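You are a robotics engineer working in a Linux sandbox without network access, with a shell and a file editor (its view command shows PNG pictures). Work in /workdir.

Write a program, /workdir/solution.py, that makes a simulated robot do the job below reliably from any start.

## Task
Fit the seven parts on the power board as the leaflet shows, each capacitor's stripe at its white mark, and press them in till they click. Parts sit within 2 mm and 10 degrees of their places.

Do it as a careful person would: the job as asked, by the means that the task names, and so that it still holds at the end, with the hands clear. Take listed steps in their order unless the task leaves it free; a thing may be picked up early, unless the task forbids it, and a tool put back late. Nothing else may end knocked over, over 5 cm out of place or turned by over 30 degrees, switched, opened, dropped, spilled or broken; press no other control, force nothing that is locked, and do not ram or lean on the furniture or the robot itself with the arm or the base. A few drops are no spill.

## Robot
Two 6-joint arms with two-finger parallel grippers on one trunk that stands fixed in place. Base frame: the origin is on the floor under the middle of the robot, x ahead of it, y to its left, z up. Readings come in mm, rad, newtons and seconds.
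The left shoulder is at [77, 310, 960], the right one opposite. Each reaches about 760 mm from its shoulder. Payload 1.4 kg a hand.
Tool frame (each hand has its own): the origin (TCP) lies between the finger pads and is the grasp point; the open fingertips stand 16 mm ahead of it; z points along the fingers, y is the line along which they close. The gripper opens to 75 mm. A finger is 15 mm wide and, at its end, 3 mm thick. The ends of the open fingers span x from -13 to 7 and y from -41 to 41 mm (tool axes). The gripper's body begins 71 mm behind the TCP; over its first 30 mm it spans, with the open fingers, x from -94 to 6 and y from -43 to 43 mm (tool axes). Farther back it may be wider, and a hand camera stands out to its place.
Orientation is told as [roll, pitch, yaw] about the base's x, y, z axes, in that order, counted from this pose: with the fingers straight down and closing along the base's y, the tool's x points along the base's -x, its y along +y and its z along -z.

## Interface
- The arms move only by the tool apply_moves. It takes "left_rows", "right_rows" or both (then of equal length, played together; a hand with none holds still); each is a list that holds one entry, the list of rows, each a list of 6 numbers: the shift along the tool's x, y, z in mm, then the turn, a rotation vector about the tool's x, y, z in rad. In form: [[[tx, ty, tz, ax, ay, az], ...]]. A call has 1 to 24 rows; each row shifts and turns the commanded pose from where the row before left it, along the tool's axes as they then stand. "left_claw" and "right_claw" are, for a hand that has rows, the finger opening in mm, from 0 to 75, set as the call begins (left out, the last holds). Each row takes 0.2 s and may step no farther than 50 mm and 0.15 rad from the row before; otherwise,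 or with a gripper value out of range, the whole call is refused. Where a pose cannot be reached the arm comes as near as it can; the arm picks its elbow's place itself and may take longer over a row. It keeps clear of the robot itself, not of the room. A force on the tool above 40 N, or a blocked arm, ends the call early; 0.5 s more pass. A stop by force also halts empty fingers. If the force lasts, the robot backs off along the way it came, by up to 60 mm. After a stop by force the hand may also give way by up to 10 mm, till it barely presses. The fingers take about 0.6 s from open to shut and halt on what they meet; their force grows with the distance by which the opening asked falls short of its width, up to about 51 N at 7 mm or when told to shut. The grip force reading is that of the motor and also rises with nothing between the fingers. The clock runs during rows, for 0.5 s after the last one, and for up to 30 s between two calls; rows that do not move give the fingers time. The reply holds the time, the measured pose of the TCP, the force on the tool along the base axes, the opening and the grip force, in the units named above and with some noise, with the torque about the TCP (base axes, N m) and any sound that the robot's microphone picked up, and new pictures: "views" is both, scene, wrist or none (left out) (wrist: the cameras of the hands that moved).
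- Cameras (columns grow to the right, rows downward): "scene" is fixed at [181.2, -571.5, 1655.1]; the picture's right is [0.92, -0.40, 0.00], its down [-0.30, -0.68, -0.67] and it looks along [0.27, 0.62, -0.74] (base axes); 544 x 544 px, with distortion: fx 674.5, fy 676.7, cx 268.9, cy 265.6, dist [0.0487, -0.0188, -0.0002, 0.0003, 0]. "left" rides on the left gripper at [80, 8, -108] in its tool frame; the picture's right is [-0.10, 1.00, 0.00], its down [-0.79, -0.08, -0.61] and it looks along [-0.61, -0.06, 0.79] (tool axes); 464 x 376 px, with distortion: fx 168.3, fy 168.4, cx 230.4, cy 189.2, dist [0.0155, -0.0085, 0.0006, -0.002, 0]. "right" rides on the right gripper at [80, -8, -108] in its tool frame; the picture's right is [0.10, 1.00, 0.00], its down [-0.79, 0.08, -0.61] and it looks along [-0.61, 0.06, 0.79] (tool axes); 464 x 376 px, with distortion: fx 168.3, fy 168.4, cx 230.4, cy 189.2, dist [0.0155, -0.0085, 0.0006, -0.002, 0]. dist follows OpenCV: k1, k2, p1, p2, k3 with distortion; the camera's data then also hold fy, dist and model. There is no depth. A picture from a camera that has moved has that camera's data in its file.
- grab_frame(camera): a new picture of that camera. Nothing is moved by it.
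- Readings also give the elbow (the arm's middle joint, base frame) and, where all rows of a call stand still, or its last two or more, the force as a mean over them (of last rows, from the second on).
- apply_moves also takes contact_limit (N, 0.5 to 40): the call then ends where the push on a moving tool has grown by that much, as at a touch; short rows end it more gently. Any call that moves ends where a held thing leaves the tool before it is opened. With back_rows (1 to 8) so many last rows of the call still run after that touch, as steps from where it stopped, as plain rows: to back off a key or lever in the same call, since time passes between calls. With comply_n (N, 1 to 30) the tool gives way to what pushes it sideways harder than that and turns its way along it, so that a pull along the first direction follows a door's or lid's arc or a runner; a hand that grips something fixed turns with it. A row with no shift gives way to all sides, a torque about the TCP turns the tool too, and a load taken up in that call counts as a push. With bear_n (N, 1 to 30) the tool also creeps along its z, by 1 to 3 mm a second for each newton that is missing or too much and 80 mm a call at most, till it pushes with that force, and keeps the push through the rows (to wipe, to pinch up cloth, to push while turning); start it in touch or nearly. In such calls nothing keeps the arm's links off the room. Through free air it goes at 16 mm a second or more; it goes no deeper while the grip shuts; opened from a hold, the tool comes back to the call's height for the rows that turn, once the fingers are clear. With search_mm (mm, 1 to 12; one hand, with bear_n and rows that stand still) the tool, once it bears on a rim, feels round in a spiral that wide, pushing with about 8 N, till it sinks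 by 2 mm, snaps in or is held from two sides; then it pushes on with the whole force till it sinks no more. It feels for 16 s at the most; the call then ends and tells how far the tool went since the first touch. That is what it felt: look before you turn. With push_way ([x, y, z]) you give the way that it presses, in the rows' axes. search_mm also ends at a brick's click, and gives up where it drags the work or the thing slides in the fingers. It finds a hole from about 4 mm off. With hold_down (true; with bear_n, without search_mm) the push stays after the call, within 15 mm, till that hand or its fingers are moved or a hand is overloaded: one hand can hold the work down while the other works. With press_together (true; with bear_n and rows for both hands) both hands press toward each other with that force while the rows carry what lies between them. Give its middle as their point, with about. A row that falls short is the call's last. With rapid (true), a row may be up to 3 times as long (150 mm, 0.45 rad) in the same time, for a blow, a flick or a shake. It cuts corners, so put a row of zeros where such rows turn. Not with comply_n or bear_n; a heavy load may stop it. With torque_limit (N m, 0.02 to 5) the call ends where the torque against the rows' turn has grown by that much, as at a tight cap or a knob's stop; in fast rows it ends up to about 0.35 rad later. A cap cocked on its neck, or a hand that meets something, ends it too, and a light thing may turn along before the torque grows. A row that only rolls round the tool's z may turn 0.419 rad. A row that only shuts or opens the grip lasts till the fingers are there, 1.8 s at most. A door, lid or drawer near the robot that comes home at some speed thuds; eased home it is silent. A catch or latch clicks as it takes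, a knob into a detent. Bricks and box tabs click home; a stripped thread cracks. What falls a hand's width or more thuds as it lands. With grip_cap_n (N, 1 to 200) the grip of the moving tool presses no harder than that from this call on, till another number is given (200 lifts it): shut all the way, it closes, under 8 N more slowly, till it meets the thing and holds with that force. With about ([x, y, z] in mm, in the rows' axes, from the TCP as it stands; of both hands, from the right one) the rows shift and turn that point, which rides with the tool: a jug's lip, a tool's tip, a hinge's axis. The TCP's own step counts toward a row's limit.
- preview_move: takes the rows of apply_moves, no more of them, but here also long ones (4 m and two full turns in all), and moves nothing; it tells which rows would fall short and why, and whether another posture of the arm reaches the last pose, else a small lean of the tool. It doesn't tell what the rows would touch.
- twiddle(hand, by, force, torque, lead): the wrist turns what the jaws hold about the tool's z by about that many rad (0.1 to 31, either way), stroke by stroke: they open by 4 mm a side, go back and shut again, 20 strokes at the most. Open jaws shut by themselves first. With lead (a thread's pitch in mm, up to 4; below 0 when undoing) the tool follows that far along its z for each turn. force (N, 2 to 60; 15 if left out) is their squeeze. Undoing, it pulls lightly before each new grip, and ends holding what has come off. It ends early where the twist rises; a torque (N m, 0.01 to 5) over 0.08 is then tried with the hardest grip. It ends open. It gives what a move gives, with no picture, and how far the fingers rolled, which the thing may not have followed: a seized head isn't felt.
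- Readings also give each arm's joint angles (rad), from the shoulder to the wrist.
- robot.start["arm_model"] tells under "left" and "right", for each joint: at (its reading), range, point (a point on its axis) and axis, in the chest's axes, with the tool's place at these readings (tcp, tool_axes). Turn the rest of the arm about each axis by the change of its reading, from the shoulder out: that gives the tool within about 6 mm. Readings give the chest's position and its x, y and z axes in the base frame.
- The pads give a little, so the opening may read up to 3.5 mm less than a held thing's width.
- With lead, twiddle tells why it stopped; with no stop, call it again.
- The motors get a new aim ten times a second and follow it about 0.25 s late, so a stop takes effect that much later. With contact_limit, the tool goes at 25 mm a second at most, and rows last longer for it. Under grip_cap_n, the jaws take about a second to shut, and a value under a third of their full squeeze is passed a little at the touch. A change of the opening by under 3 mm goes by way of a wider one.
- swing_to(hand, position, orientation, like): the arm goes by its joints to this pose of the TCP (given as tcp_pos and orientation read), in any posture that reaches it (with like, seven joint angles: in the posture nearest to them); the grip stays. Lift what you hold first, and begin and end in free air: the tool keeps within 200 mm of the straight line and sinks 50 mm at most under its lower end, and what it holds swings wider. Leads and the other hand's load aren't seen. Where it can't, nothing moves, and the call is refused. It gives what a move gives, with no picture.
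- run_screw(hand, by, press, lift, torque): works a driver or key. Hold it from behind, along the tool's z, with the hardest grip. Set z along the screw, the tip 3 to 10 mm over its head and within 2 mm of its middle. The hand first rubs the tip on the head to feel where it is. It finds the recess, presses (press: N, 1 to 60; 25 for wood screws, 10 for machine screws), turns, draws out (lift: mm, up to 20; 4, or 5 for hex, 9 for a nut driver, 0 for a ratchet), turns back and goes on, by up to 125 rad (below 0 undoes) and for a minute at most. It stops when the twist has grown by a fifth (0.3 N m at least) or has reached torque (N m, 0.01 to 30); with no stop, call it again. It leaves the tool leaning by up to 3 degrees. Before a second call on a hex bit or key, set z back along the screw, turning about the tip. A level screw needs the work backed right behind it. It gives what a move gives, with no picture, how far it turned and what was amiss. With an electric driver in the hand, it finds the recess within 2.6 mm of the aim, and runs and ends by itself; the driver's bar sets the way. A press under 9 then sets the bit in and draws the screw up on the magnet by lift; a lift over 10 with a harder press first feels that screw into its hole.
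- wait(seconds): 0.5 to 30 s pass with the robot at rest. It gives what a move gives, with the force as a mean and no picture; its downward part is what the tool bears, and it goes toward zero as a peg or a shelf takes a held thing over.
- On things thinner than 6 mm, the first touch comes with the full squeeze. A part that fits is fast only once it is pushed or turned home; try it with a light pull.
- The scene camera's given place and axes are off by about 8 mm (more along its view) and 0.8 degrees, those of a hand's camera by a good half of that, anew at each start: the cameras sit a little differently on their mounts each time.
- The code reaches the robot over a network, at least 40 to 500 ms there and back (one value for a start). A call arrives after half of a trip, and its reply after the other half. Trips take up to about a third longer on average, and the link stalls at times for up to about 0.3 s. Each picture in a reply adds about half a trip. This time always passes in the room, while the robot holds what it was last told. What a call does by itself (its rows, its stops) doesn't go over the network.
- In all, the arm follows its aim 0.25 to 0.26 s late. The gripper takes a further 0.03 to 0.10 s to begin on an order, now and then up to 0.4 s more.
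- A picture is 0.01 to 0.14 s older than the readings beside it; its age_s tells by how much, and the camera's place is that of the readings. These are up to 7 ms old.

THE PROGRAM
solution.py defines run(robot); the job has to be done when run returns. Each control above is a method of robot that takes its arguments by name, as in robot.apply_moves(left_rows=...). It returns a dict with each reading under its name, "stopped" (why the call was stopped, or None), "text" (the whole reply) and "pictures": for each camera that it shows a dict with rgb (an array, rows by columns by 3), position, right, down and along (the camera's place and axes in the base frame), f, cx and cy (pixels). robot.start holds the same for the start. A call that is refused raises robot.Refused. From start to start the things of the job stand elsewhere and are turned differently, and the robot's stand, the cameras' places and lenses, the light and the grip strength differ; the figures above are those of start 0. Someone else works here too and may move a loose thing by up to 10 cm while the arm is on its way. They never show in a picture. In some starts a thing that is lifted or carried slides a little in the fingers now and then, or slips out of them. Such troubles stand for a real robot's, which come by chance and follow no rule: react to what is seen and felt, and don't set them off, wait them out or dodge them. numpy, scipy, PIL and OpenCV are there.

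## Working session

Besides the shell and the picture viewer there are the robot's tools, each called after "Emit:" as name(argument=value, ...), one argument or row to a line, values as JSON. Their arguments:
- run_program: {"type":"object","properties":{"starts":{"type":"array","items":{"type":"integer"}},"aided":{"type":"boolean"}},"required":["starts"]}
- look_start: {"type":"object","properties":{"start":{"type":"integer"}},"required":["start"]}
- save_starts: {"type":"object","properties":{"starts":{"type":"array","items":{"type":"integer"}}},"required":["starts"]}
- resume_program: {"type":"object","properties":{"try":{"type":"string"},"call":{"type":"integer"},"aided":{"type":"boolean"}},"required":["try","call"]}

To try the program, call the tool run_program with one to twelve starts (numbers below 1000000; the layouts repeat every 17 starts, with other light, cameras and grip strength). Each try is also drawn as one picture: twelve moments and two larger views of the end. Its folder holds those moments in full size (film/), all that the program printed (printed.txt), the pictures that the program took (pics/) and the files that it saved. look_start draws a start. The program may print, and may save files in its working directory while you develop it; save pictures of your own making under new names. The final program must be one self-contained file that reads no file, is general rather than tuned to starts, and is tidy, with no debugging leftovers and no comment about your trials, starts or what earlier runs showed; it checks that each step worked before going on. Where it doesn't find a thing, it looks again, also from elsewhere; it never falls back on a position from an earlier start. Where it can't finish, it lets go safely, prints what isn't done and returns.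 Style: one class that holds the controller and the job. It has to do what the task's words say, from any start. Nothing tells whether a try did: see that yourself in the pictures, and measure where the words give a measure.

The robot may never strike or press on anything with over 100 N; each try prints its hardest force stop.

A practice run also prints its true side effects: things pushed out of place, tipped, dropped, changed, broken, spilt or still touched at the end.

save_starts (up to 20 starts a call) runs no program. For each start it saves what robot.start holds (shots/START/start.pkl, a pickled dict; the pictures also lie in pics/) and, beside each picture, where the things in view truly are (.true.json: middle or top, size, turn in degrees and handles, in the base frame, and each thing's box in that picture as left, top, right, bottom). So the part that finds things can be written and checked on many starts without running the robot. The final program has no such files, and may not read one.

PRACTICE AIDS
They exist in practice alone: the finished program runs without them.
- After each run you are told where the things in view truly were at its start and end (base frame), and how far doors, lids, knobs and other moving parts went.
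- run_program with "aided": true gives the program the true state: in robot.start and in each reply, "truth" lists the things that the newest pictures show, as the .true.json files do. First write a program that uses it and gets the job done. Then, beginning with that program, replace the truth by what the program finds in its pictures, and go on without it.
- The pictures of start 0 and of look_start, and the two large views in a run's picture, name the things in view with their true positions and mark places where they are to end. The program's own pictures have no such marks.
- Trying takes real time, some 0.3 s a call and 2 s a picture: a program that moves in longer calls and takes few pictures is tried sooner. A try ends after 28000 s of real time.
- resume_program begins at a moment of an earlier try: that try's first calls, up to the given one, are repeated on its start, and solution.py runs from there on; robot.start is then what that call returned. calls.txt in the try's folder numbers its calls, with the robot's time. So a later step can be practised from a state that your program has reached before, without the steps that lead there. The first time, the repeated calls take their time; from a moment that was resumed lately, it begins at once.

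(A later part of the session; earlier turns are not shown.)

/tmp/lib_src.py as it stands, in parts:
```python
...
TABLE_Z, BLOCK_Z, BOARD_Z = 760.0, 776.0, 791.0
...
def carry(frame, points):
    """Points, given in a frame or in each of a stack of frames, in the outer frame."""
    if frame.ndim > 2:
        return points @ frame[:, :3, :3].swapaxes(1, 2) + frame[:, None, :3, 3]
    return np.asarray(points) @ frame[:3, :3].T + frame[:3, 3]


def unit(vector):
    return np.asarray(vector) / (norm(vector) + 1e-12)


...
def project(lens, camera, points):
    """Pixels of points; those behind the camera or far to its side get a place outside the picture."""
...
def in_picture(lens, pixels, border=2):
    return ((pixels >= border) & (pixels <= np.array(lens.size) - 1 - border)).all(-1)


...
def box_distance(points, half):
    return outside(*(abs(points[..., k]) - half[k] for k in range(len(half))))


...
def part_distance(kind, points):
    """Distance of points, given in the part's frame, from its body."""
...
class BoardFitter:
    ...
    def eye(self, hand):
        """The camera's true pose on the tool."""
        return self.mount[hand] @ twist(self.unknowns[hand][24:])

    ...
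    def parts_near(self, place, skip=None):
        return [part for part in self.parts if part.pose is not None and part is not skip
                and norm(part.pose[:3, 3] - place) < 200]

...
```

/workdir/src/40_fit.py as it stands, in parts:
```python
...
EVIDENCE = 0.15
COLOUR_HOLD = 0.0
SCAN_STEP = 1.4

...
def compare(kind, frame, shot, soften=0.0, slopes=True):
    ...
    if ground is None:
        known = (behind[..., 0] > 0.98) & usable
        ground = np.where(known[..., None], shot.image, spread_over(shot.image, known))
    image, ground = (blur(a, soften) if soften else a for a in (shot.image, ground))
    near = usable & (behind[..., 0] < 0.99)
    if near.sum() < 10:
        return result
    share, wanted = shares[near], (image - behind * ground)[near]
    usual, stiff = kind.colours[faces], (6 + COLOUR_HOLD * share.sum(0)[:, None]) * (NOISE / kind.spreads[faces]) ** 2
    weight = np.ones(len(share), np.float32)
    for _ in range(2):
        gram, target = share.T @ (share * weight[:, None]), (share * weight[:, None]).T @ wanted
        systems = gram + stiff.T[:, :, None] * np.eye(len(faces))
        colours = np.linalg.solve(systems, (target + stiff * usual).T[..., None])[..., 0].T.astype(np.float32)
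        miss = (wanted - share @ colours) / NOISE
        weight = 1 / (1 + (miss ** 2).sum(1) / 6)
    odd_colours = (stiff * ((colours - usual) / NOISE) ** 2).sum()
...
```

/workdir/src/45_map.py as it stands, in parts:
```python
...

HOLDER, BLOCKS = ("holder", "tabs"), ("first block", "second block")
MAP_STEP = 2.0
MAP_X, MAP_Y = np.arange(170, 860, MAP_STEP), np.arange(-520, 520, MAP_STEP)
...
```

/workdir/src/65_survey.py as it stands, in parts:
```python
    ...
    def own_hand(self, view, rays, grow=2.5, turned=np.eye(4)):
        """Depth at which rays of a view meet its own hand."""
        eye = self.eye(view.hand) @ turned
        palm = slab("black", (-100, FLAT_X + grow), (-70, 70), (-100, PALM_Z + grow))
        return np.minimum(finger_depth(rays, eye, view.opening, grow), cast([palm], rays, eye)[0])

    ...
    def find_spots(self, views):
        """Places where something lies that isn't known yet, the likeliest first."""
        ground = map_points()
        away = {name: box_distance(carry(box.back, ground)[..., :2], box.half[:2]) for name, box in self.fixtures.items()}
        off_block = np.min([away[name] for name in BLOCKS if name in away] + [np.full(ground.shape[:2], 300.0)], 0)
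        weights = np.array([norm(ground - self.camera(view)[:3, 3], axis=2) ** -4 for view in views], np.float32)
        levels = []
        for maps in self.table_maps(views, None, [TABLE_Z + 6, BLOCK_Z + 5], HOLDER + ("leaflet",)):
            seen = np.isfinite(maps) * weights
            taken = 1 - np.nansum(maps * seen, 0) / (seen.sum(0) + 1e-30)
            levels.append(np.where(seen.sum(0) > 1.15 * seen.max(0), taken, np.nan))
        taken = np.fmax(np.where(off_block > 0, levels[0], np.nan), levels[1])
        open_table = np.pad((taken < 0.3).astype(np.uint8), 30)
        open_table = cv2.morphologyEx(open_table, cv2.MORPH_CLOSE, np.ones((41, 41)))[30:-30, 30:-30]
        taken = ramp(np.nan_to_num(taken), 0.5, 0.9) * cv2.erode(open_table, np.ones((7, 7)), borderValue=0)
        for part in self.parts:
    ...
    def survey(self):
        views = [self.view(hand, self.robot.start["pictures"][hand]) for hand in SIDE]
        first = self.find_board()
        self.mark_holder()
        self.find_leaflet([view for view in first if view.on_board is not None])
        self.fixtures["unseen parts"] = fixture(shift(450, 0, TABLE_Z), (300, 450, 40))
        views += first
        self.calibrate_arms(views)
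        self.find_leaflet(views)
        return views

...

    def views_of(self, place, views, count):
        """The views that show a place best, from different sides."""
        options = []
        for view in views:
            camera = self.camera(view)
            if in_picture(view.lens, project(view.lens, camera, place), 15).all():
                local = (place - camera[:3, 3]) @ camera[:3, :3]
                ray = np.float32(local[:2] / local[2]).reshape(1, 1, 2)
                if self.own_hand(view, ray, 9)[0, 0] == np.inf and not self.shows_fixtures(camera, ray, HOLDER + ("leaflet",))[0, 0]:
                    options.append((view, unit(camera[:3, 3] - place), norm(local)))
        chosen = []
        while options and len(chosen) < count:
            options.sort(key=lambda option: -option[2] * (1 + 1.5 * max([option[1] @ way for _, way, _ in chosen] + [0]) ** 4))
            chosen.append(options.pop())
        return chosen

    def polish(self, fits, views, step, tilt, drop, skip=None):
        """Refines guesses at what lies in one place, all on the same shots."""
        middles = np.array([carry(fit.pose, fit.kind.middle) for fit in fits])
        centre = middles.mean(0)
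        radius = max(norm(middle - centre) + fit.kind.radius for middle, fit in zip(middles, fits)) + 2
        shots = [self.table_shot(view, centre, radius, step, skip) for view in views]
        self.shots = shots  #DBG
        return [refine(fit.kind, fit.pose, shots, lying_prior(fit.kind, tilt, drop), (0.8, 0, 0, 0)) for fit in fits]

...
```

```bash
cd /workdir; cat dev/t29.py; ls -la /tmp/ds*.pkl | head -3; python3 -c "
import json;print(json.load(open('dev/truth.json'))['5'])"
```

```text
from lib import *
Ls=list(map(int,sys.argv[1:]));ims=[];lab=[]
for L in Ls:
    f,V=ds(L);V=[v for v in V if not(L==14 and v.n>51)];W=[v for v in V if v.tag!='close'];f.mark_holder();f.find_leaflet(W[2:8]+W[-8:]);f.find_blocks(W[-14:]+W[2:8])
    off=np.mean([f.fixtures[n].pose[:3,3]-min((x['centre'] for k,x in f.tr.items() if 'block' in k),key=lambda c:norm(f.fixtures[n].pose[:3,3]-c)) for n in BLOCKS],0)*(1,1,0)
    f.parts=[Record(kind=k,place=p,pose=None) for k,p in LEAFLET];C=[v for v in V if v.tag=='close'];t=time.time();logs=[];f.log=lambda *a:logs.append(a)
    f.name_spots(f.find_spots(C),V);print(L,'%.0fs'%(time.time()-t),len(logs),'tries')
    for p in f.parts:
        if p.pose is None: print(L,'BAD',p.kind.name,'NONE',*logs,sep='\n   ');continue
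        b=p.fits[0];cc,tilt=as_truth(b);x=min([x for x in f.truth if x['name']==p.kind.name],key=lambda x:norm(cc-off-x['centre']));c=x['centre']+off
        ok=abs(tilt-x['tilt'])<12 and norm(cc-c)<10
        print(L,'ok ' if ok else 'BAD',x['name'][:7],x['tilt'],'|',cc-c,'t%.0f'%tilt,'miss %.2f'%b.miss,'c/a %.2f'%(b.cost/b.area),[(g.kind.name[:2],int(g.cost),int(as_truth(g)[1])) for g in p.fits[:3]])
        if not ok or b.miss>.25:
            for s,sl in list(zip(p.shots,b.slips))[:3]: ims+=show(b.kind,pose(None,sl)@b.pose,s,215,False);lab.append(f'{L} {x["name"][:5]}')
    out=[]
    for p in f.parts:
        if p.pose is not None:
            for s in p.shots: s.view=None
            out.append((p.kind.name,p.fits[0].pose,p.fits[0].slips,p.shots))
    pickle.dump((out,f.fixtures,f.board,f.unknowns),open(f'/tmp/fit{L}.pkl','wb'))
if ims: cv2.imwrite(f'/tmp/m{Ls[0]}.png',mont(ims,9,1,lab))
-rw-r--r-- 1 agent agent 19285110 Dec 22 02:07 /tmp/ds0.pkl
-rw-r--r-- 1 agent agent 20337680 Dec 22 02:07 /tmp/ds1.pkl
-rw-r--r-- 1 agent agent 19285955 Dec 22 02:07 /tmp/ds10.pkl
[{'name': 'barrel jack', 'centre': [475.0, -124.0, 783.0], 'size': [22.0, 13.0, 16.0], 'yaw': 107.0, 'tilt': 35, 'foot_top_z': [772.0, 793.0]}, {'name': 'ring choke', 'centre': [517.0, 281.0, 782.0], 'size': [22.0, 14.0, 29.0], 'yaw': -50.0, 'tilt': 95, 'foot_top_z': [774.0, 791.0]}, {'name': 'small capacitor', 'centre': [332.0, -116.0, 783.0], 'size': [13.0, 13.0, 26.0], 'yaw': 80.0, 'tilt': 90, 'foot_top_z': [776.0, 789.0]}, {'name': 'small capacitor', 'centre': [368.0, -147.0, 783.0], 'size': [13.0, 13.0, 26.0], 'yaw': 39.0, 'tilt': 90, 'foot_top_z': [773.0, 792.0]}, {'name': 'transformer', 'centre': [448.0, 240.0, 786.0], 'size': [30.0, 26.0, 30.0], 'yaw': -69.0, 'tilt': 0, 'foot_top_z': [771.0, 801.0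]}, {'name': 'heat sink', 'centre': [310.0, 208.0, 768.0], 'size': [24.0, 15.0, 32.0], 'yaw': 85.0, 'tilt': 108, 'foot_top_z': [756.0, 780.0]}, {'name': 'large capacitor', 'centre': [423.0, -136.0, 790.0], 'size': [22.0, 22.0, 36.0], 'yaw': -177.0, 'tilt': 0, 'foot_top_z': [771.0, 808.0]}]
```

```bash
cd /workdir; python3 - <<'E'
p='/workdir/src/40_fit.py';s=open(p).read()
s=s.replace("COLOUR_HOLD = 0.0\n","").replace("(6 + COLOUR_HOLD * share.sum(0)[:, None])","(6 + share.sum(0)[:, None] / 4)")
open(p,'w').write(s)
p='/workdir/src/65_survey.py';s=open(p).read()
old=s[s.index("    def views_of"):s.index("    def polish")]
new='''    def in_plain_sight(self, place, eye):
        """Tells whether the fixtures and the known parts leave a place to be seen from the point eye."""
        way = unit(eye - place)
        before = place + way * np.arange(12, 90, 4)[:, None]
        behind = place - way * np.linspace(0, (place[2] - TABLE_Z) / max(way[2], 0.2), 5)[:, None]
        gaps = [box_distance(carry(box.back, np.vstack([before, behind]) if name in BACKDROPS else before), box.half) - 3
                for name, box in self.fixtures.items() if name != UNSEEN]
        gaps += [part_distance(part.kind, carry(inv(part.pose), before)) for part in self.parts_near(place)
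                 if norm(carry(part.pose, part.kind.middle) - place) > 12]
        return np.hstack(gaps).min() > 0

    def views_of(self, place, views, count):
        """The views that show a place best, from different sides, each with its direction and distance."""
        options = []
        for view in views:
            camera = self.camera(view)
            if in_picture(view.lens, project(view.lens, camera, place), 15).all():
                local = (place - camera[:3, 3]) @ camera[:3, :3]
                if self.own_hand(view, np.float32(local[:2] / local[2]).reshape(1, 1, 2), 9)[0, 0] == np.inf:
                    distance = norm(local) * (1 if self.in_plain_sight(place, camera[:3, 3]) else 2.5)
                    options.append((view, unit(camera[:3, 3] - place), distance))
        chosen = []
        while options and len(chosen) < count:
            options.sort(key=lambda option: -option[2] * (1 + 1.5 * max([option[1] @ way for _, way, _ in chosen] + [0]) ** 4))
            chosen.append(options.pop())
        return chosen

'''
s=s.replace(old,new).replace('HOLDER + ("leaflet",)','BACKDROPS').replace('"unseen parts"','UNSEEN')
open(p,'w').write(s)
p='/workdir/src/45_map.py';s=open(p).read()
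s=s.replace('''HOLDER, BLOCKS = ("holder", "tabs"), ("first block", "second block")
''','''HOLDER, BLOCKS, UNSEEN = ("holder", "tabs"), ("first block", "second block"), "unseen parts"
BACKDROPS = HOLDER + ("leaflet",)
''')
open(p,'w').write(s)
E
(OMP_NUM_THREADS=1 timeout 560 python3 dev/t29.py 0 1 2 3 4 5 6 7 8 > /tmp/a.txt 2>&1 & sleep 1; OMP_NUM_THREADS=1 timeout 560 python3 dev/t29.py 9 10 11 12 13 14 15 16 > /tmp/b.txt 2>&1; wait); cat /tmp/a.txt /tmp/b.txt | awk '/BAD|tries|Error/ || ($2=="ok" && $0 !~ / 0 \|/) ' | cut -c1-170
```

```text
0 30s 7 tries
0 ok  ring ch 95 | [-3.91 -3.39 -0.07] t96 miss 0.24 c/a -1.29 [('ri', -7114, 96), ('ri', -5271, 88), ('ri', -5233, 94)]
0 ok  small c 180 | [ 4.73 -2.88  0.08] t179 miss 0.24 c/a -0.50 [('sm', -1691, 178), ('sm', -1611, 179), ('sm', -1559, 1)]
0 ok  heat si 108 | [-2.28  5.98 -0.45] t109 miss 0.36 c/a -0.46 [('he', -2189, 108), ('he', -1982, 72), ('he', -1474, 93)]
1 27s 7 tries
1 ok  ring ch 95 | [-3.5  -1.85 -0.72] t96 miss 0.21 c/a -1.19 [('ri', -6070, 96), ('ri', -4226, 88), ('ri', -4051, 121)]
1 ok  small c 90 | [ 3.15 -1.59 -1.57] t90 miss 0.09 c/a -0.61 [('sm', -1258, 90), ('sm', -1256, 89), ('sm', -1236, 89)]
2 32s 13 tries
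2 BAD barrel  90 | [128.31 435.25  10.2 ] t14 miss 0.35 c/a -0.61 [('ba', -1740, 14), ('ba', -1735, 165), ('ba', -1705, 91)]
2 ok  ring ch 95 | [-0.17 -0.32 -1.29] t98 miss 0.18 c/a -1.15 [('ri', -5410, 97), ('ba', -3396, 170), ('ri', -3335, 66)]
   BAD
3 28s 7 tries
3 ok  ring ch 95 | [ 2.67  1.57 -0.24] t98 miss 0.16 c/a -0.90 [('ri', -4796, 97), ('ri', -3658, 93), ('ba', -3098, 175)]
4 25s 7 tries
4 ok  ring ch 95 | [-2.13 -1.86  0.6 ] t97 miss 0.27 c/a -1.27 [('ri', -6401, 96), ('ri', -4823, 93), ('ri', -4236, 68)]
5 30s 7 tries
5 ok  barrel  35 | [ 2.95  3.2  -1.38] t36 miss 0.10 c/a -1.22 [('ba', -4462, 35), ('ba', -4148, 56), ('ba', -4083, 120)]
5 ok  ring ch 95 | [-1.34  1.82 -0.67] t97 miss 0.17 c/a -1.20 [('ri', -5193, 96), ('ba', -3740, 89), ('ba', -3478, 168)]
5 ok  small c 90 | [ 3.66 -0.18 -0.66] t90 miss 0.13 c/a -1.05 [('sm', -3782, 90), ('sm', -3612, 89), ('sm', -3594, 90)]
5 ok  small c 90 | [ 3.81  1.32 -0.76] t90 miss 0.10 c/a -1.06 [('sm', -3648, 90), ('sm', -3447, 88), ('sm', -3051, 90)]
5 ok  heat si 108 | [-2.   -1.57 -0.01] t108 miss 0.06 c/a -0.67 [('he', -4560, 108), ('he', -4377, 71), ('he', -3549, 106)]
6 29s 7 tries
6 ok  small c 90 | [-1.06  1.72  0.85] t90 miss 0.13 c/a -0.97 [('sm', -3460, 89), ('sm', -3339, 89), ('sm', -2624, 90)]
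6 ok  heat si 108 | [ 4.9  -0.51  0.16] t109 miss 0.23 c/a -1.03 [('he', -7493, 108), ('he', -7253, 70), ('he', -5831, 88)]
6 ok  large c 180 | [-2.61 -1.81  0.14] t179 miss 0.12 c/a -1.00 [('la', -7883, 178), ('la', -7847, 1), ('la', -7443, 178)]
7 33s 13 tries
   BAD
7 ok  ring ch 95 | [ 0.56 -0.68 -0.05] t95 miss 0.18 c/a -1.18 [('ri', -6821, 95), ('ri', -5157, 78), ('ri', -4822, 112)]
7 ok  small c 90 | [ 1.96 -0.67 -0.79] t90 miss 0.11 c/a -1.06 [('sm', -3853, 90), ('sm', -3708, 89), ('sm', -3689, 90)]
8 26s 7 tries
8 ok  small c 90 | [-1.65  1.7   0.67] t90 miss 0.20 c/a -1.41 [('sm', -5019, 90), ('sm', -4901, 89), ('sm', -4798, 90)]
8 ok  heat si 90 | [ 5.28 -2.04  0.19] t90 miss 0.18 c/a -0.80 [('he', -4574, 89), ('he', -3488, 89), ('he', -3394, 91)]
9 28s 7 tries
9 ok  barrel  90 | [ 0.47 -1.64 -0.73] t90 miss 0.12 c/a -1.15 [('ba', -3672, 90), ('ba', -3398, 90), ('ba', -3289, 3)]
10 28s 7 tries
10 ok  heat si 90 | [-5.2   1.99  0.94] t91 miss 0.12 c/a -0.87 [('he', -4879, 91), ('he', -3959, 90), ('he', -3824, 91)]
10 ok  large c 90 | [ 5.25 -0.61 -1.43] t90 miss 0.11 c/a -0.62 [('la', -4415, 89), ('la', -4301, 89), ('la', -4027, 90)]
11 26s 7 tries
11 ok  barrel  90 | [-1.42 -4.04 -1.89] t92 miss 0.13 c/a -1.29 [('ba', -5283, 91), ('ba', -4803, 84), ('ba', -4705, 2)]
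11 ok  ring ch 95 | [ 5.45  3.3  -0.55] t96 miss 0.20 c/a -1.12 [('ri', -5914, 96), ('ri', -4327, 89), ('ri', -4007, 75)]
12 38s 12 tries
   BAD
12 ok  small c 90 | [-2.7   0.67  1.2 ] t91 miss 0.11 c/a -1.28 [('sm', -4699, 91), ('sm', -4544, 88), ('sm', -4535, 90)]
12 ok  small c 90 | [-2.34  0.85 -0.02] t90 miss 0.13 c/a -1.24 [('sm', -4391, 90), ('sm', -4213, 88), ('sm', -3457, 91)]
   BAD
12 BAD heat si 90 | [-64.32  47.35 -11.13] t85 miss 0.30 c/a -0.14 [('he', -505, 84), ('he', -428, 105), ('he', -361, 83)]
12 ok  large c 90 | [-2.03 -0.02 -0.26] t90 miss 0.16 c/a -1.15 [('la', -8603, 89), ('la', -8546, 90), ('la', -7798, 89)]
13 27s 13 tries
13 ok  ring ch 95 | [ 2.05 -0.41  0.26] t96 miss 0.21 c/a -1.10 [('ri', -5887, 96), ('ri', -4588, 92), ('ri', -4220, 87)]
13 BAD heat si 90 | [  67.11 -593.11   11.81] t120 miss 0.17 c/a -0.79 [('he', -5394, 120), ('he', -5181, 59), ('he', -4425, 59)]
   BAD
14 27s 11 tries
   BAD
14 ok  ring ch 95 | [-1.55 -0.06 -0.76] t95 miss 0.18 c/a -0.82 [('ri', -3694, 95), ('ri', -2510, 86), ('ba', -2392, 3)]
14 ok  small c 90 | [2.5  1.24 0.42] t90 miss 0.14 c/a -0.71 [('sm', -2149, 90), ('sm', -2143, 90), ('sm', -2110, 90)]
14 ok  small c 90 | [ 2.58 -0.79  0.09] t91 miss 0.11 c/a -1.21 [('sm', -4505, 90), ('sm', -4353, 89), ('sm', -4262, 90)]
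   BAD
14 BAD heat si 108 | [ 252.12 -398.85    8.02] t59 miss 0.20 c/a -0.40 [('he', -574, 58), ('he', -568, 121), ('he', -533, 64)]
14 ok  large c 90 | [ 3.04 -0.9  -0.52] t91 miss 0.15 c/a -0.58 [('la', -2083, 90), ('la', -1997, 88), ('la', -1941, 90)]
15 32s 9 tries
15 ok  barrel  180 | [-1.7   0.35 -0.05] t178 miss 0.16 c/a -0.72 [('ba', -2384, 177), ('ba', -2372, 1), ('ba', -2296, 86)]
15 ok  small c 90 | [-0.21  0.51 -0.46] t90 miss 0.21 c/a -1.14 [('sm', -3760, 89), ('sm', -3621, 90), ('sm', -3395, 89)]
15 ok  heat si 90 | [1.24 1.23 0.37] t89 miss 0.16 c/a -1.00 [('he', -7381, 88), ('he', -5011, 90), ('he', -4877, 90)]
16 31s 7 tries
```

```bash
cd /workdir && wc -l src/* dev/*.py | tail -80 && cat src/00_head.py src/10_cam.py
```

```text
   151 src/30_parts.py
    46 src/35_grasp.py
   295 src/40_fit.py
    93 src/45_map.py
   234 src/50_rig.py
   150 src/60_plan.py
   240 src/65_survey.py
   110 src/70_hold.py
     9 src/80_job.py
    37 dev/base0.py
    86 dev/base1.py
    70 dev/bfit.py
     8 dev/build.py
    13 dev/camu.py
    19 dev/dbg.py
    34 dev/ex.py
    46 dev/fake.py
     7 dev/fake2.py
     7 dev/lay.py
    69 dev/lib.py
    15 dev/mont.py
    37 dev/p1.py
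    31 dev/p2.py
    54 dev/p3.py
    62 dev/p4.py
    38 dev/p5.py
   102 dev/p6.py
    31 dev/p7.py
   100 dev/p8.py
    11 dev/rec.py
    29 dev/res.py
    29 dev/t1.py
    43 dev/t10.py
    16 dev/t11.py
    17 dev/t12.py
    20 dev/t13.py
    22 dev/t14.py
    25 dev/t15.py
     7 dev/t16.py
    15 dev/t17.py
    10 dev/t18.py
    13 dev/t19.py
     8 dev/t2.py
    17 dev/t20.py
    10 dev/t21.py
    10 dev/t22.py
    10 dev/t23.py
    11 dev/t24.py
    11 dev/t25.py
    10 dev/t26.py
     8 dev/t27.py
    11 dev/t28.py
    21 dev/t29.py
    10 dev/t3.py
    26 dev/t30.py
    16 dev/t31.py
    18 dev/t32.py
    15 dev/t33.py
     6 dev/t34.py
    19 dev/t35.py
    12 dev/t36.py
     5 dev/t37.py
    12 dev/t38.py
    12 dev/t39.py
    13 dev/t4.py
    11 dev/t40.py
    11 dev/t41.py
     8 dev/t42.py
    44 dev/t43.py
    12 dev/t44.py
    16 dev/t45.py
    21 dev/t46.py
     9 dev/t47.py
    15 dev/t48.py
    14 dev/t5.py
    34 dev/t6.py
    25 dev/t7.py
    26 dev/t8.py
    10 dev/t9.py
  3459 total
"""Fits the seven parts on the power board.

The hands' cameras find the board, whose print also calibrates the arms. Each part is found by fitting
a model of it to the pictures, picked up, passed to the other hand where it lies the wrong way, set
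into its holes and pressed home. Lengths are in mm, angles in rad, poses are 4x4 matrices.
"""
import functools
import itertools
import math
from types import SimpleNamespace as Record

import cv2
import numpy as np
from numpy.linalg import inv, norm
from scipy.spatial import ConvexHull
from scipy.spatial.transform import Rotation

cv2.setNumThreads(1)
DEG = math.pi / 180
UP = np.array([0.0, 0.0, 1.0])
TABLE_Z, BLOCK_Z, BOARD_Z = 760.0, 776.0, 791.0
TRUNK_X = 140.0


# ---------------------------------------------------------------- geometry

def turn(vector):
    return cv2.Rodrigues(np.array(vector, float))[0]


def turn_of(matrix):
    return cv2.Rodrigues(np.ascontiguousarray(matrix[:3, :3]))[0].ravel()


def rot_x(a):
    c, s = math.cos(a), math.sin(a)
    return np.array([[1, 0, 0], [0, c, -s], [0, s, c]])


def rot_y(a):
    c, s = math.cos(a), math.sin(a)
    return np.array([[c, 0, s], [0, 1, 0], [-s, 0, c]])


def rot_z(a):
    c, s = math.cos(a), math.sin(a)
    return np.array([[c, -s, 0], [s, c, 0], [0, 0, 1]])


def pose(rotation=None, place=(0, 0, 0)):
    result = np.eye(4)
    result[:3, 3] = place
    if rotation is not None:
        result[:3, :3] = rotation
    return result


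def shift(x=0.0, y=0.0, z=0.0):
    return pose(None, (x, y, z))


def twist(six):
    return pose(turn(six[3:]), six[:3])


def twist_of(frame):
    return np.r_[frame[:3, 3], turn_of(frame)]


def carry(frame, points):
    """Points, given in a frame or in each of a stack of frames, in the outer frame."""
    if frame.ndim > 2:
        return points @ frame[:, :3, :3].swapaxes(1, 2) + frame[:, None, :3, 3]
    return np.asarray(points) @ frame[:3, :3].T + frame[:3, 3]


def unit(vector):
    return np.asarray(vector) / (norm(vector) + 1e-12)


def turn_between(a, b):
    """The shortest turn that takes direction a to direction b."""
    axis = np.cross(a, b)
    if norm(axis) < 1e-9:
        axis = 1e-12 * np.cross(a, (0.6, 0.8, 0.1))
    return turn(axis / norm(axis) * math.atan2(norm(axis), np.dot(a, b)))


def angle_between(a, b):
    return math.atan2(norm(np.cross(a, b)), np.dot(a, b))


def skew(v):
    return np.array([[0, -v[2], v[1]], [v[2], 0, -v[0]], [-v[1], v[0], 0]])


def line(start, end, step=40.0, angle=0.13):
    """Poses along the straight way from start to end."""
    way, spin = end[:3, 3] - start[:3, 3], turn_of(start[:3, :3].T @ end[:3, :3])
    count = max(1, math.ceil(max(norm(way) / step, norm(spin) / angle)))
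    return [pose(start[:3, :3] @ turn(spin * k / count), start[:3, 3] + way * k / count)
            for k in range(1, count + 1)]


# ---------------------------------------------------------------- the arms

SIDE = {"left": 1, "right": -1}
OTHER = {"left": "right", "right": "left"}
DOWN = np.diag([-1.0, 1.0, -1.0])
ROOT = {hand: np.array([60.0, 300.0 * side, 960.0]) for hand, side in SIDE.items()}
WRIST_TO_TCP = np.array([44.0, 0.0, 166.3])
UPPER_ARM, FOREARM, FOREARM_BEND = 264.0, math.hypot(245, 60), math.atan2(60, 245)
LOWEST = np.array([-2.5, -1.536, 0.26, -1.536, -1.536, -2.059])
HIGHEST = np.array([2.5, 2.059, 3.054, 1.536, 1.536, 2.059])
DEAD_BAND = np.array([0.0045, 0.013, 0.009, 0.008, 0.005, 0.006])
PLAY = 0.003
# Spread and usual value of an arm's unknowns: joint zeros, sag per N m, play, base pose, camera mount.
SPREAD = np.r_[[0.03] * 6, 1e-5, 3e-4, 8e-4, 2e-3, 2e-3, 2e-3, 1e-3, [4e-4] * 5,
               [2.0] * 3, [0.008] * 3, 4.0, 4.0, 8.0, [0.01] * 3]
USUAL = np.r_[[0] * 6, 0, 5e-4, 1.7e-3, 5.5e-3, 6e-3, 6e-3, -2.8e-3, -5e-4, 0, 0, -7e-4, -8e-4, [0] * 12]


def tool_pose(place, yaw=0.0, pitch=0.0, roll=0.0):
    """The fingers point down, then lean forward by pitch, and the whole is turned by yaw."""
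    return pose(rot_z(yaw) @ rot_y(-pitch) @ rot_x(roll) @ DOWN, place)


def chain(hand, q):
    """A point on each joint's axis, the axes, and the tool's pose."""
    yaw = rot_z(q[0])
    upper, fore, wrist = yaw @ rot_y(q[1]), yaw @ rot_y(q[1] + q[2] - math.pi / 2), yaw @ rot_y(sum(q[1:4]) - math.pi)
    shoulder = ROOT[hand] + 20 * yaw[:, 0]
    elbow = shoulder + UPPER_ARM * upper[:, 2]
    knuckle = elbow + fore @ (245, 0, 60)
    centre = knuckle - 74 * wrist[:, 2]
    tool = wrist @ rot_x(q[4]) @ rot_z(q[5]) @ DOWN
    points = np.array([ROOT[hand], shoulder, elbow, knuckle, centre, centre])
    axes = np.array([UP, yaw[:, 1], yaw[:, 1], yaw[:, 1], wrist[:, 0], -tool[:, 2]])
    return points, axes, pose(tool, centre + tool @ WRIST_TO_TCP)


def forward(hand, q):
    return chain(hand, q)[2]


def solve(hand, frames):
    """The joint angles of a tool pose, or of a stack of them, whatever the joints' stops; nan if it is too far."""
    m = np.moveaxis(frames[..., :3, :3] @ DOWN, (-2, -1), (0, 1))
    x, y, z = np.moveaxis(frames[..., :3, 3] - frames[..., :3, :3] @ WRIST_TO_TCP - ROOT[hand], -1, 0)
    yaw = np.arctan2(y, x)
    ahead, aside = np.cos(yaw) * m[0] + np.sin(yaw) * m[1], np.cos(yaw) * m[1] - np.sin(yaw) * m[0]
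    pitch = np.arctan2(ahead[2], m[2, 2])
    out, high = np.hypot(x, y) + 74 * np.sin(pitch) - 20, z + 74 * np.cos(pitch)
    bend = (out * out + high * high - UPPER_ARM ** 2 - FOREARM ** 2) / (2 * UPPER_ARM * FOREARM)
    bend = np.arccos(np.where(abs(bend) > 1, np.nan, bend))
    lean = np.arctan2(out, high) - np.arctan2(FOREARM * np.sin(bend), UPPER_ARM + FOREARM * np.cos(bend))
    elbow = bend + FOREARM_BEND
    return np.stack([yaw, lean, elbow, pitch + math.pi - lean - elbow,
                     -np.arctan2(aside[2], np.hypot(aside[0], aside[1])), np.arctan2(aside[0], aside[1])], -1)


def leeway(q):
    """How far the joints are from the nearest stop."""
    return np.nan_to_num(np.minimum(q - LOWEST, HIGHEST - q).min(-1), nan=-1.0)


def inverse(hand, frame, margin=0.0):
    """The joint angles of a tool pose; None where the arm can't take it with that margin to its stops."""
    q = solve(hand, frame)
    return q if leeway(q) >= margin else None


def jacobian(hand, q, point):
    """How a point on the tool shifts and how the tool turns with each joint."""
    points, axes, _ = chain(hand, q)
    return np.vstack([np.cross(axes, point - points).T, axes.T])


def gravity_torque(hand, q):
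    points, axes, tool = chain(hand, q)
    masses = np.array([1.4, 1.0, 0.45, 0.35, 0.55]) * 9.81e-3
    centres = np.array([(points[1] + points[2]) / 2, (points[2] + points[3]) / 2, 0.3 * points[3] + 0.7 * points[4],
                        points[4] + 10 * tool[:3, 2], points[4] + tool[:3, :3] @ (8, 0, 75)])
    borne = np.triu(np.ones((6, 6)))[:, 1:] * masses
    lever = borne @ centres - borne.sum(1)[:, None] * points
    return lever[:, 0] * axes[:, 1] - lever[:, 1] * axes[:, 0]


def joint_error(hand, unknowns, q, slack):
    """By how much the links stand off their motors' readings."""
    return unknowns[:6] + unknowns[6:12] * gravity_torque(hand, q) + unknowns[12:18] * slack


def base_error(hand, unknowns):
    return pose(None, ROOT[hand]) @ twist(unknowns[18:24]) @ pose(None, -ROOT[hand])


def true_pose(hand, unknowns, q, slack):
    return base_error(hand, unknowns) @ forward(hand, q + joint_error(hand, unknowns, q, slack))


def joint_line(hand, start, end, step=45.0, angle=0.14):
    """Joint angles along the straight way in joint space, near enough to each other for one row each."""
    count = max(1, math.ceil(abs(end - start).max() / angle))
    while True:
        way = [start + (end - start) * k / count for k in range(count + 1)]
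        frames = [forward(hand, q) for q in way]
        longest = max(max(norm(a[:3, 3] - b[:3, 3]) / step, norm(turn_of(a[:3, :3].T @ b[:3, :3])) / angle)
                      for a, b in zip(frames, frames[1:]))
        if longest <= 1:
            return way[1:]
        count = max(count + 1, int(count * longest))


# ---------------------------------------------------------------- cameras

def blur(image, sigma):
    return cv2.GaussianBlur(image, (0, 0), sigma)


def make_lens(picture):
    """A camera's inner data, with the ray of every pixel."""
    matrix = np.array([[picture["f"], 0, picture["cx"]], [0, picture["fy"], picture["cy"]], [0, 0, 1.0]])
    dist = np.array(picture["dist"], float)
    rows, columns = picture["rgb"].shape[:2]
    grid = np.dstack(np.meshgrid(np.arange(columns), np.arange(rows))).reshape(-1, 1, 2).astype(float)
    rays = cv2.undistortPointsIter(grid, matrix, dist, None, None, (3, 20, 1e-6))
    straight = cv2.initUndistortRectifyMap(matrix, dist, None, matrix, (columns, rows), cv2.CV_32FC1)
    return Record(matrix=matrix, dist=dist, f=picture["f"], size=(columns, rows), straight=straight,
                  rays=rays.reshape(rows, columns, 2).astype(np.float32))


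def balanced(view):
    return view.rgb / view.white.astype(np.float32)


def camera_pose(picture):
    axes = np.c_[picture["right"], picture["down"], picture["along"]]
    return pose(Rotation.from_matrix(axes).as_matrix(), picture["position"])


def project(lens, camera, points):
    """Pixels of points; those behind the camera or far to its side get a place outside the picture."""
    local = (np.reshape(points, (-1, 3)) - camera[:3, 3]) @ camera[:3, :3]
    depth = np.maximum(local[:, 2], 1e-3)
    x, y = local[:, 0] / depth, local[:, 1] / depth
    k1, k2, p1, p2, k3 = lens.dist
    r = np.minimum(x * x + y * y, 3.6)
    gain = 1 + r * (k1 + r * (k2 + r * k3))
    pixels = np.c_[x * gain + 2 * p1 * x * y + p2 * (r + 2 * x * x), y * gain + p1 * (r + 2 * y * y) + 2 * p2 * x * y]
    pixels = pixels * lens.matrix[(0, 1), (0, 1)] + lens.matrix[:2, 2]
    pixels[r >= 3.6] = -999
    return pixels


def in_picture(lens, pixels, border=2):
    return ((pixels >= border) & (pixels <= np.array(lens.size) - 1 - border)).all(-1)


def fine_rays(lens, box, factor):
    """Rays through a grid that is factor times finer than the pixels of box (left, top, right, bottom)."""
    left, top, right, bottom = box
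    return cv2.resize(lens.rays[top:bottom, left:right], None, fx=factor, fy=factor, interpolation=cv2.INTER_LINEAR)


def on_plane(rays, camera, height=0.0):
    """Where rays meet a level plane: x, y and depth."""
    r = camera[:3, :3].astype(np.float32)
    way = [rays[..., 0] * r[i, 0] + rays[..., 1] * r[i, 1] + r[i, 2] for i in range(3)]
    depth = np.float32(height - camera[2, 3]) / np.minimum(way[2], -1e-3)
    return depth * way[0] + np.float32(camera[0, 3]), depth * way[1] + np.float32(camera[1, 3]), depth


def from_above(lens, camera, image, xs, ys, height):
    """The picture as a map of a level plane."""
    cells = np.c_[(xs[1] - xs[0], 0, 0), (0, ys[1] - ys[0], 0), (xs[0], ys[0], height) - camera[:3, 3]]
    warp = lens.matrix @ camera[:3, :3].T @ cells
    result = cv2.warpPerspective(cv2.remap(image, *lens.straight, cv2.INTER_LINEAR), warp, (len(xs), len(ys)),
                                 flags=cv2.INTER_LINEAR | cv2.WARP_INVERSE_MAP)
    result[warp[2, 0] * np.arange(len(xs)) + warp[2, 1] * np.arange(len(ys))[:, None] + warp[2, 2] < 1] = 0
    return result


def aimed_camera(target, distance, elevation, bearing, high, wide, spin):
    """A hand camera's place and its tool's axes, for a look at target. The angles are in degrees:
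    high and wide tell where in the picture the target appears, spin rolls the hand about the line of sight."""
    aim = rot_z(bearing * DEG) @ rot_y((elevation - 90) * DEG) @ DOWN
    return pose(aim @ rot_z(spin * DEG) @ rot_y((37.6 - high) * DEG) @ rot_x(wide * DEG), target - distance * aim[:, 2])


# ---------------------------------------------------------------- the board's print

PRINT_SCALE = 8
OUTLINES = [(0, 20, 31.7, 27.7), (-43, -26, 23.7, 15.7), (3, -26.3, 25.7, 16.3), (52.4, -28, 24, 14.8)]
RINGS = [(-44, 20, 11.85, 14.1), (44, 29, 7.35, 9.7), (44, 2, 7.35, 9.7)]
HOLES = [(-44, 25), (-44, 15), (-4, 30), (4, 30), (-9, 10), (9, 10), (44, 31.5), (44, 26.5), (44, 4.5), (44, -0.5),
         (-50.5, -26), (-35.5, -26), (-6, -27.5), (12, -27.5), (3, -32), (45, -28), (55, -28), (50, -32.5)]
CHIPS = [(-23, -8), (-18, -8), (27, -8), (27, 16), (27, 36)]


def draw_print():
    """The board's white print and pads, over 140 x 100 mm about its middle."""
    image = np.zeros((200 * PRINT_SCALE, 280 * PRINT_SCALE), np.uint8)

    def fill(points, shade):
        pixels = (np.array(points) + (70, 50)) * 2 * PRINT_SCALE - 0.5
        cv2.fillPoly(image, [np.round(pixels * 16).astype(np.int32)], shade, 8, 4)

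    def arc(u, v, radius, half=math.pi):
        return [(u + radius * math.sin(a), v - radius * math.cos(a)) for a in np.linspace(-half, half, 60)]

    def box(u, v, width, height):
        return [(u + a * width / 2, v + b * height / 2) for a, b in ((-1, -1), (1, -1), (1, 1), (-1, 1))]

    for u, v, width, height in OUTLINES:
        fill(box(u, v, width + 0.6, height + 0.6), 255)
        fill(box(u, v, width - 0.6, height - 0.6), 0)
    for u, v, radius, reach in RINGS:
        fill(arc(u, v, radius + 0.3), 255)
        fill(arc(u, v, radius - 0.3), 0)
        fill([(u, v)] + arc(u, v, reach, 55 * DEG), 255)
    for u, v in HOLES:
        fill(arc(u, v, 2.0), 170)
        fill(arc(u, v, 1.1), 0)
    for u, v in CHIPS:
        fill(box(u, v, 1.6, 3.2), 170)
    fill(arc(0, 3.5, 1.8), 190)
    return blur(cv2.resize(image, None, fx=0.5, fy=0.5, interpolation=cv2.INTER_AREA).astype(np.float32) / 255, 1.0)


PRINT = draw_print()


def search_print(lens, camera, red, reach, yaws, heights):
    """Coarse match of the print near where camera (its pose in the board's frame) expects it."""
    def detail(image):
        return blur(image, 1.2) - blur(image, 4)

    pattern = detail(cv2.resize(PRINT, (140, 100), interpolation=cv2.INTER_AREA))[10:-10, 6:-6]
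    xs, ys = np.arange(-64 - reach, 64 + reach) + 0.5, np.arange(-40 - reach, 40 + reach) + 0.5
    best = (-1.0, camera)
    for height, yaw in itertools.product(heights, yaws):
        trial = pose(rot_z(yaw), (0, 0, height)) @ camera
        seen = np.clip(detail(from_above(lens, trial, red, xs, ys, 0.0)), -0.03, 0.08)
        scores = cv2.matchTemplate(seen, pattern, cv2.TM_CCOEFF_NORMED)
        row, column = np.unravel_index(scores.argmax(), scores.shape)
        if scores.max() > best[0]:
            best = (scores.max(), shift(reach - column, reach - row) @ trial)
    return best[1]


def align_print(lens, camera, red, hidden, sigmas):
    """Refines the camera's pose in the board's frame. Gives it, its covariance and the match; None if unseen."""
    for sigma in np.repeat(sigmas, 2):
        u, v, depth = on_plane(lens.rays, camera)
        inside = (abs(u) < 64) & (abs(v) < 39) & ~hidden
        if inside.sum() < 500:
            return None
        left, top, width, height = cv2.boundingRect(inside.astype(np.uint8))
        crop = np.s_[top:top + height, left:left + width]
        mask = cv2.erode(inside[crop].astype(np.float32), np.ones((3, 3)), borderValue=0)
        near, wide, used = blur(mask, sigma) + 1e-6, blur(mask, 2 * sigma + 2) + 1e-6, mask > 0
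        if used.sum() < 300:
            return None

        def band(image):
            return (blur(image * mask, sigma) / near - blur(image * mask, 2 * sigma + 2) / wide)[used]

        u, v, _ = on_plane(fine_rays(lens, (left, top, left + width, top + height), 3), camera)
        drawn = cv2.remap(PRINT, (u + 70) * PRINT_SCALE - 0.5, (v + 50) * PRINT_SCALE - 0.5, cv2.INTER_LINEAR)
        drawn = blur(cv2.resize(drawn, (width, height), interpolation=cv2.INTER_AREA), 0.8)
        x, y, z = lens.rays[crop][..., 0], lens.rays[crop][..., 1], depth[crop]
        gy, gx = (g * np.float32(lens.f) for g in np.gradient(drawn))
        slopes = np.stack([band(s) for s in (gx / z, gy / z, -(gx * x + gy * y) / z, -gx * x * y - gy * (1 + y * y),
                                             gx * (1 + x * x) + gy * x * y, gy * x - gx * y)], 1).astype(float)
        expected, seen = band(drawn), band(red[crop])
        gain = expected @ seen / (expected @ expected + 1e-9)
        if gain < 0.02:
            return None
        miss = seen / gain - expected
        weight = 1 / (1 + (miss / 0.12) ** 2)
        normal = slopes.T @ (slopes * weight[:, None]) + 1e-6 * np.eye(6)
        camera = camera @ twist(np.linalg.solve(normal, slopes.T @ (miss * weight)))
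    match = expected @ seen / math.sqrt((expected @ expected) * (seen @ seen))
    return camera, inv(normal) * np.mean(weight * miss ** 2) * 40, match
```

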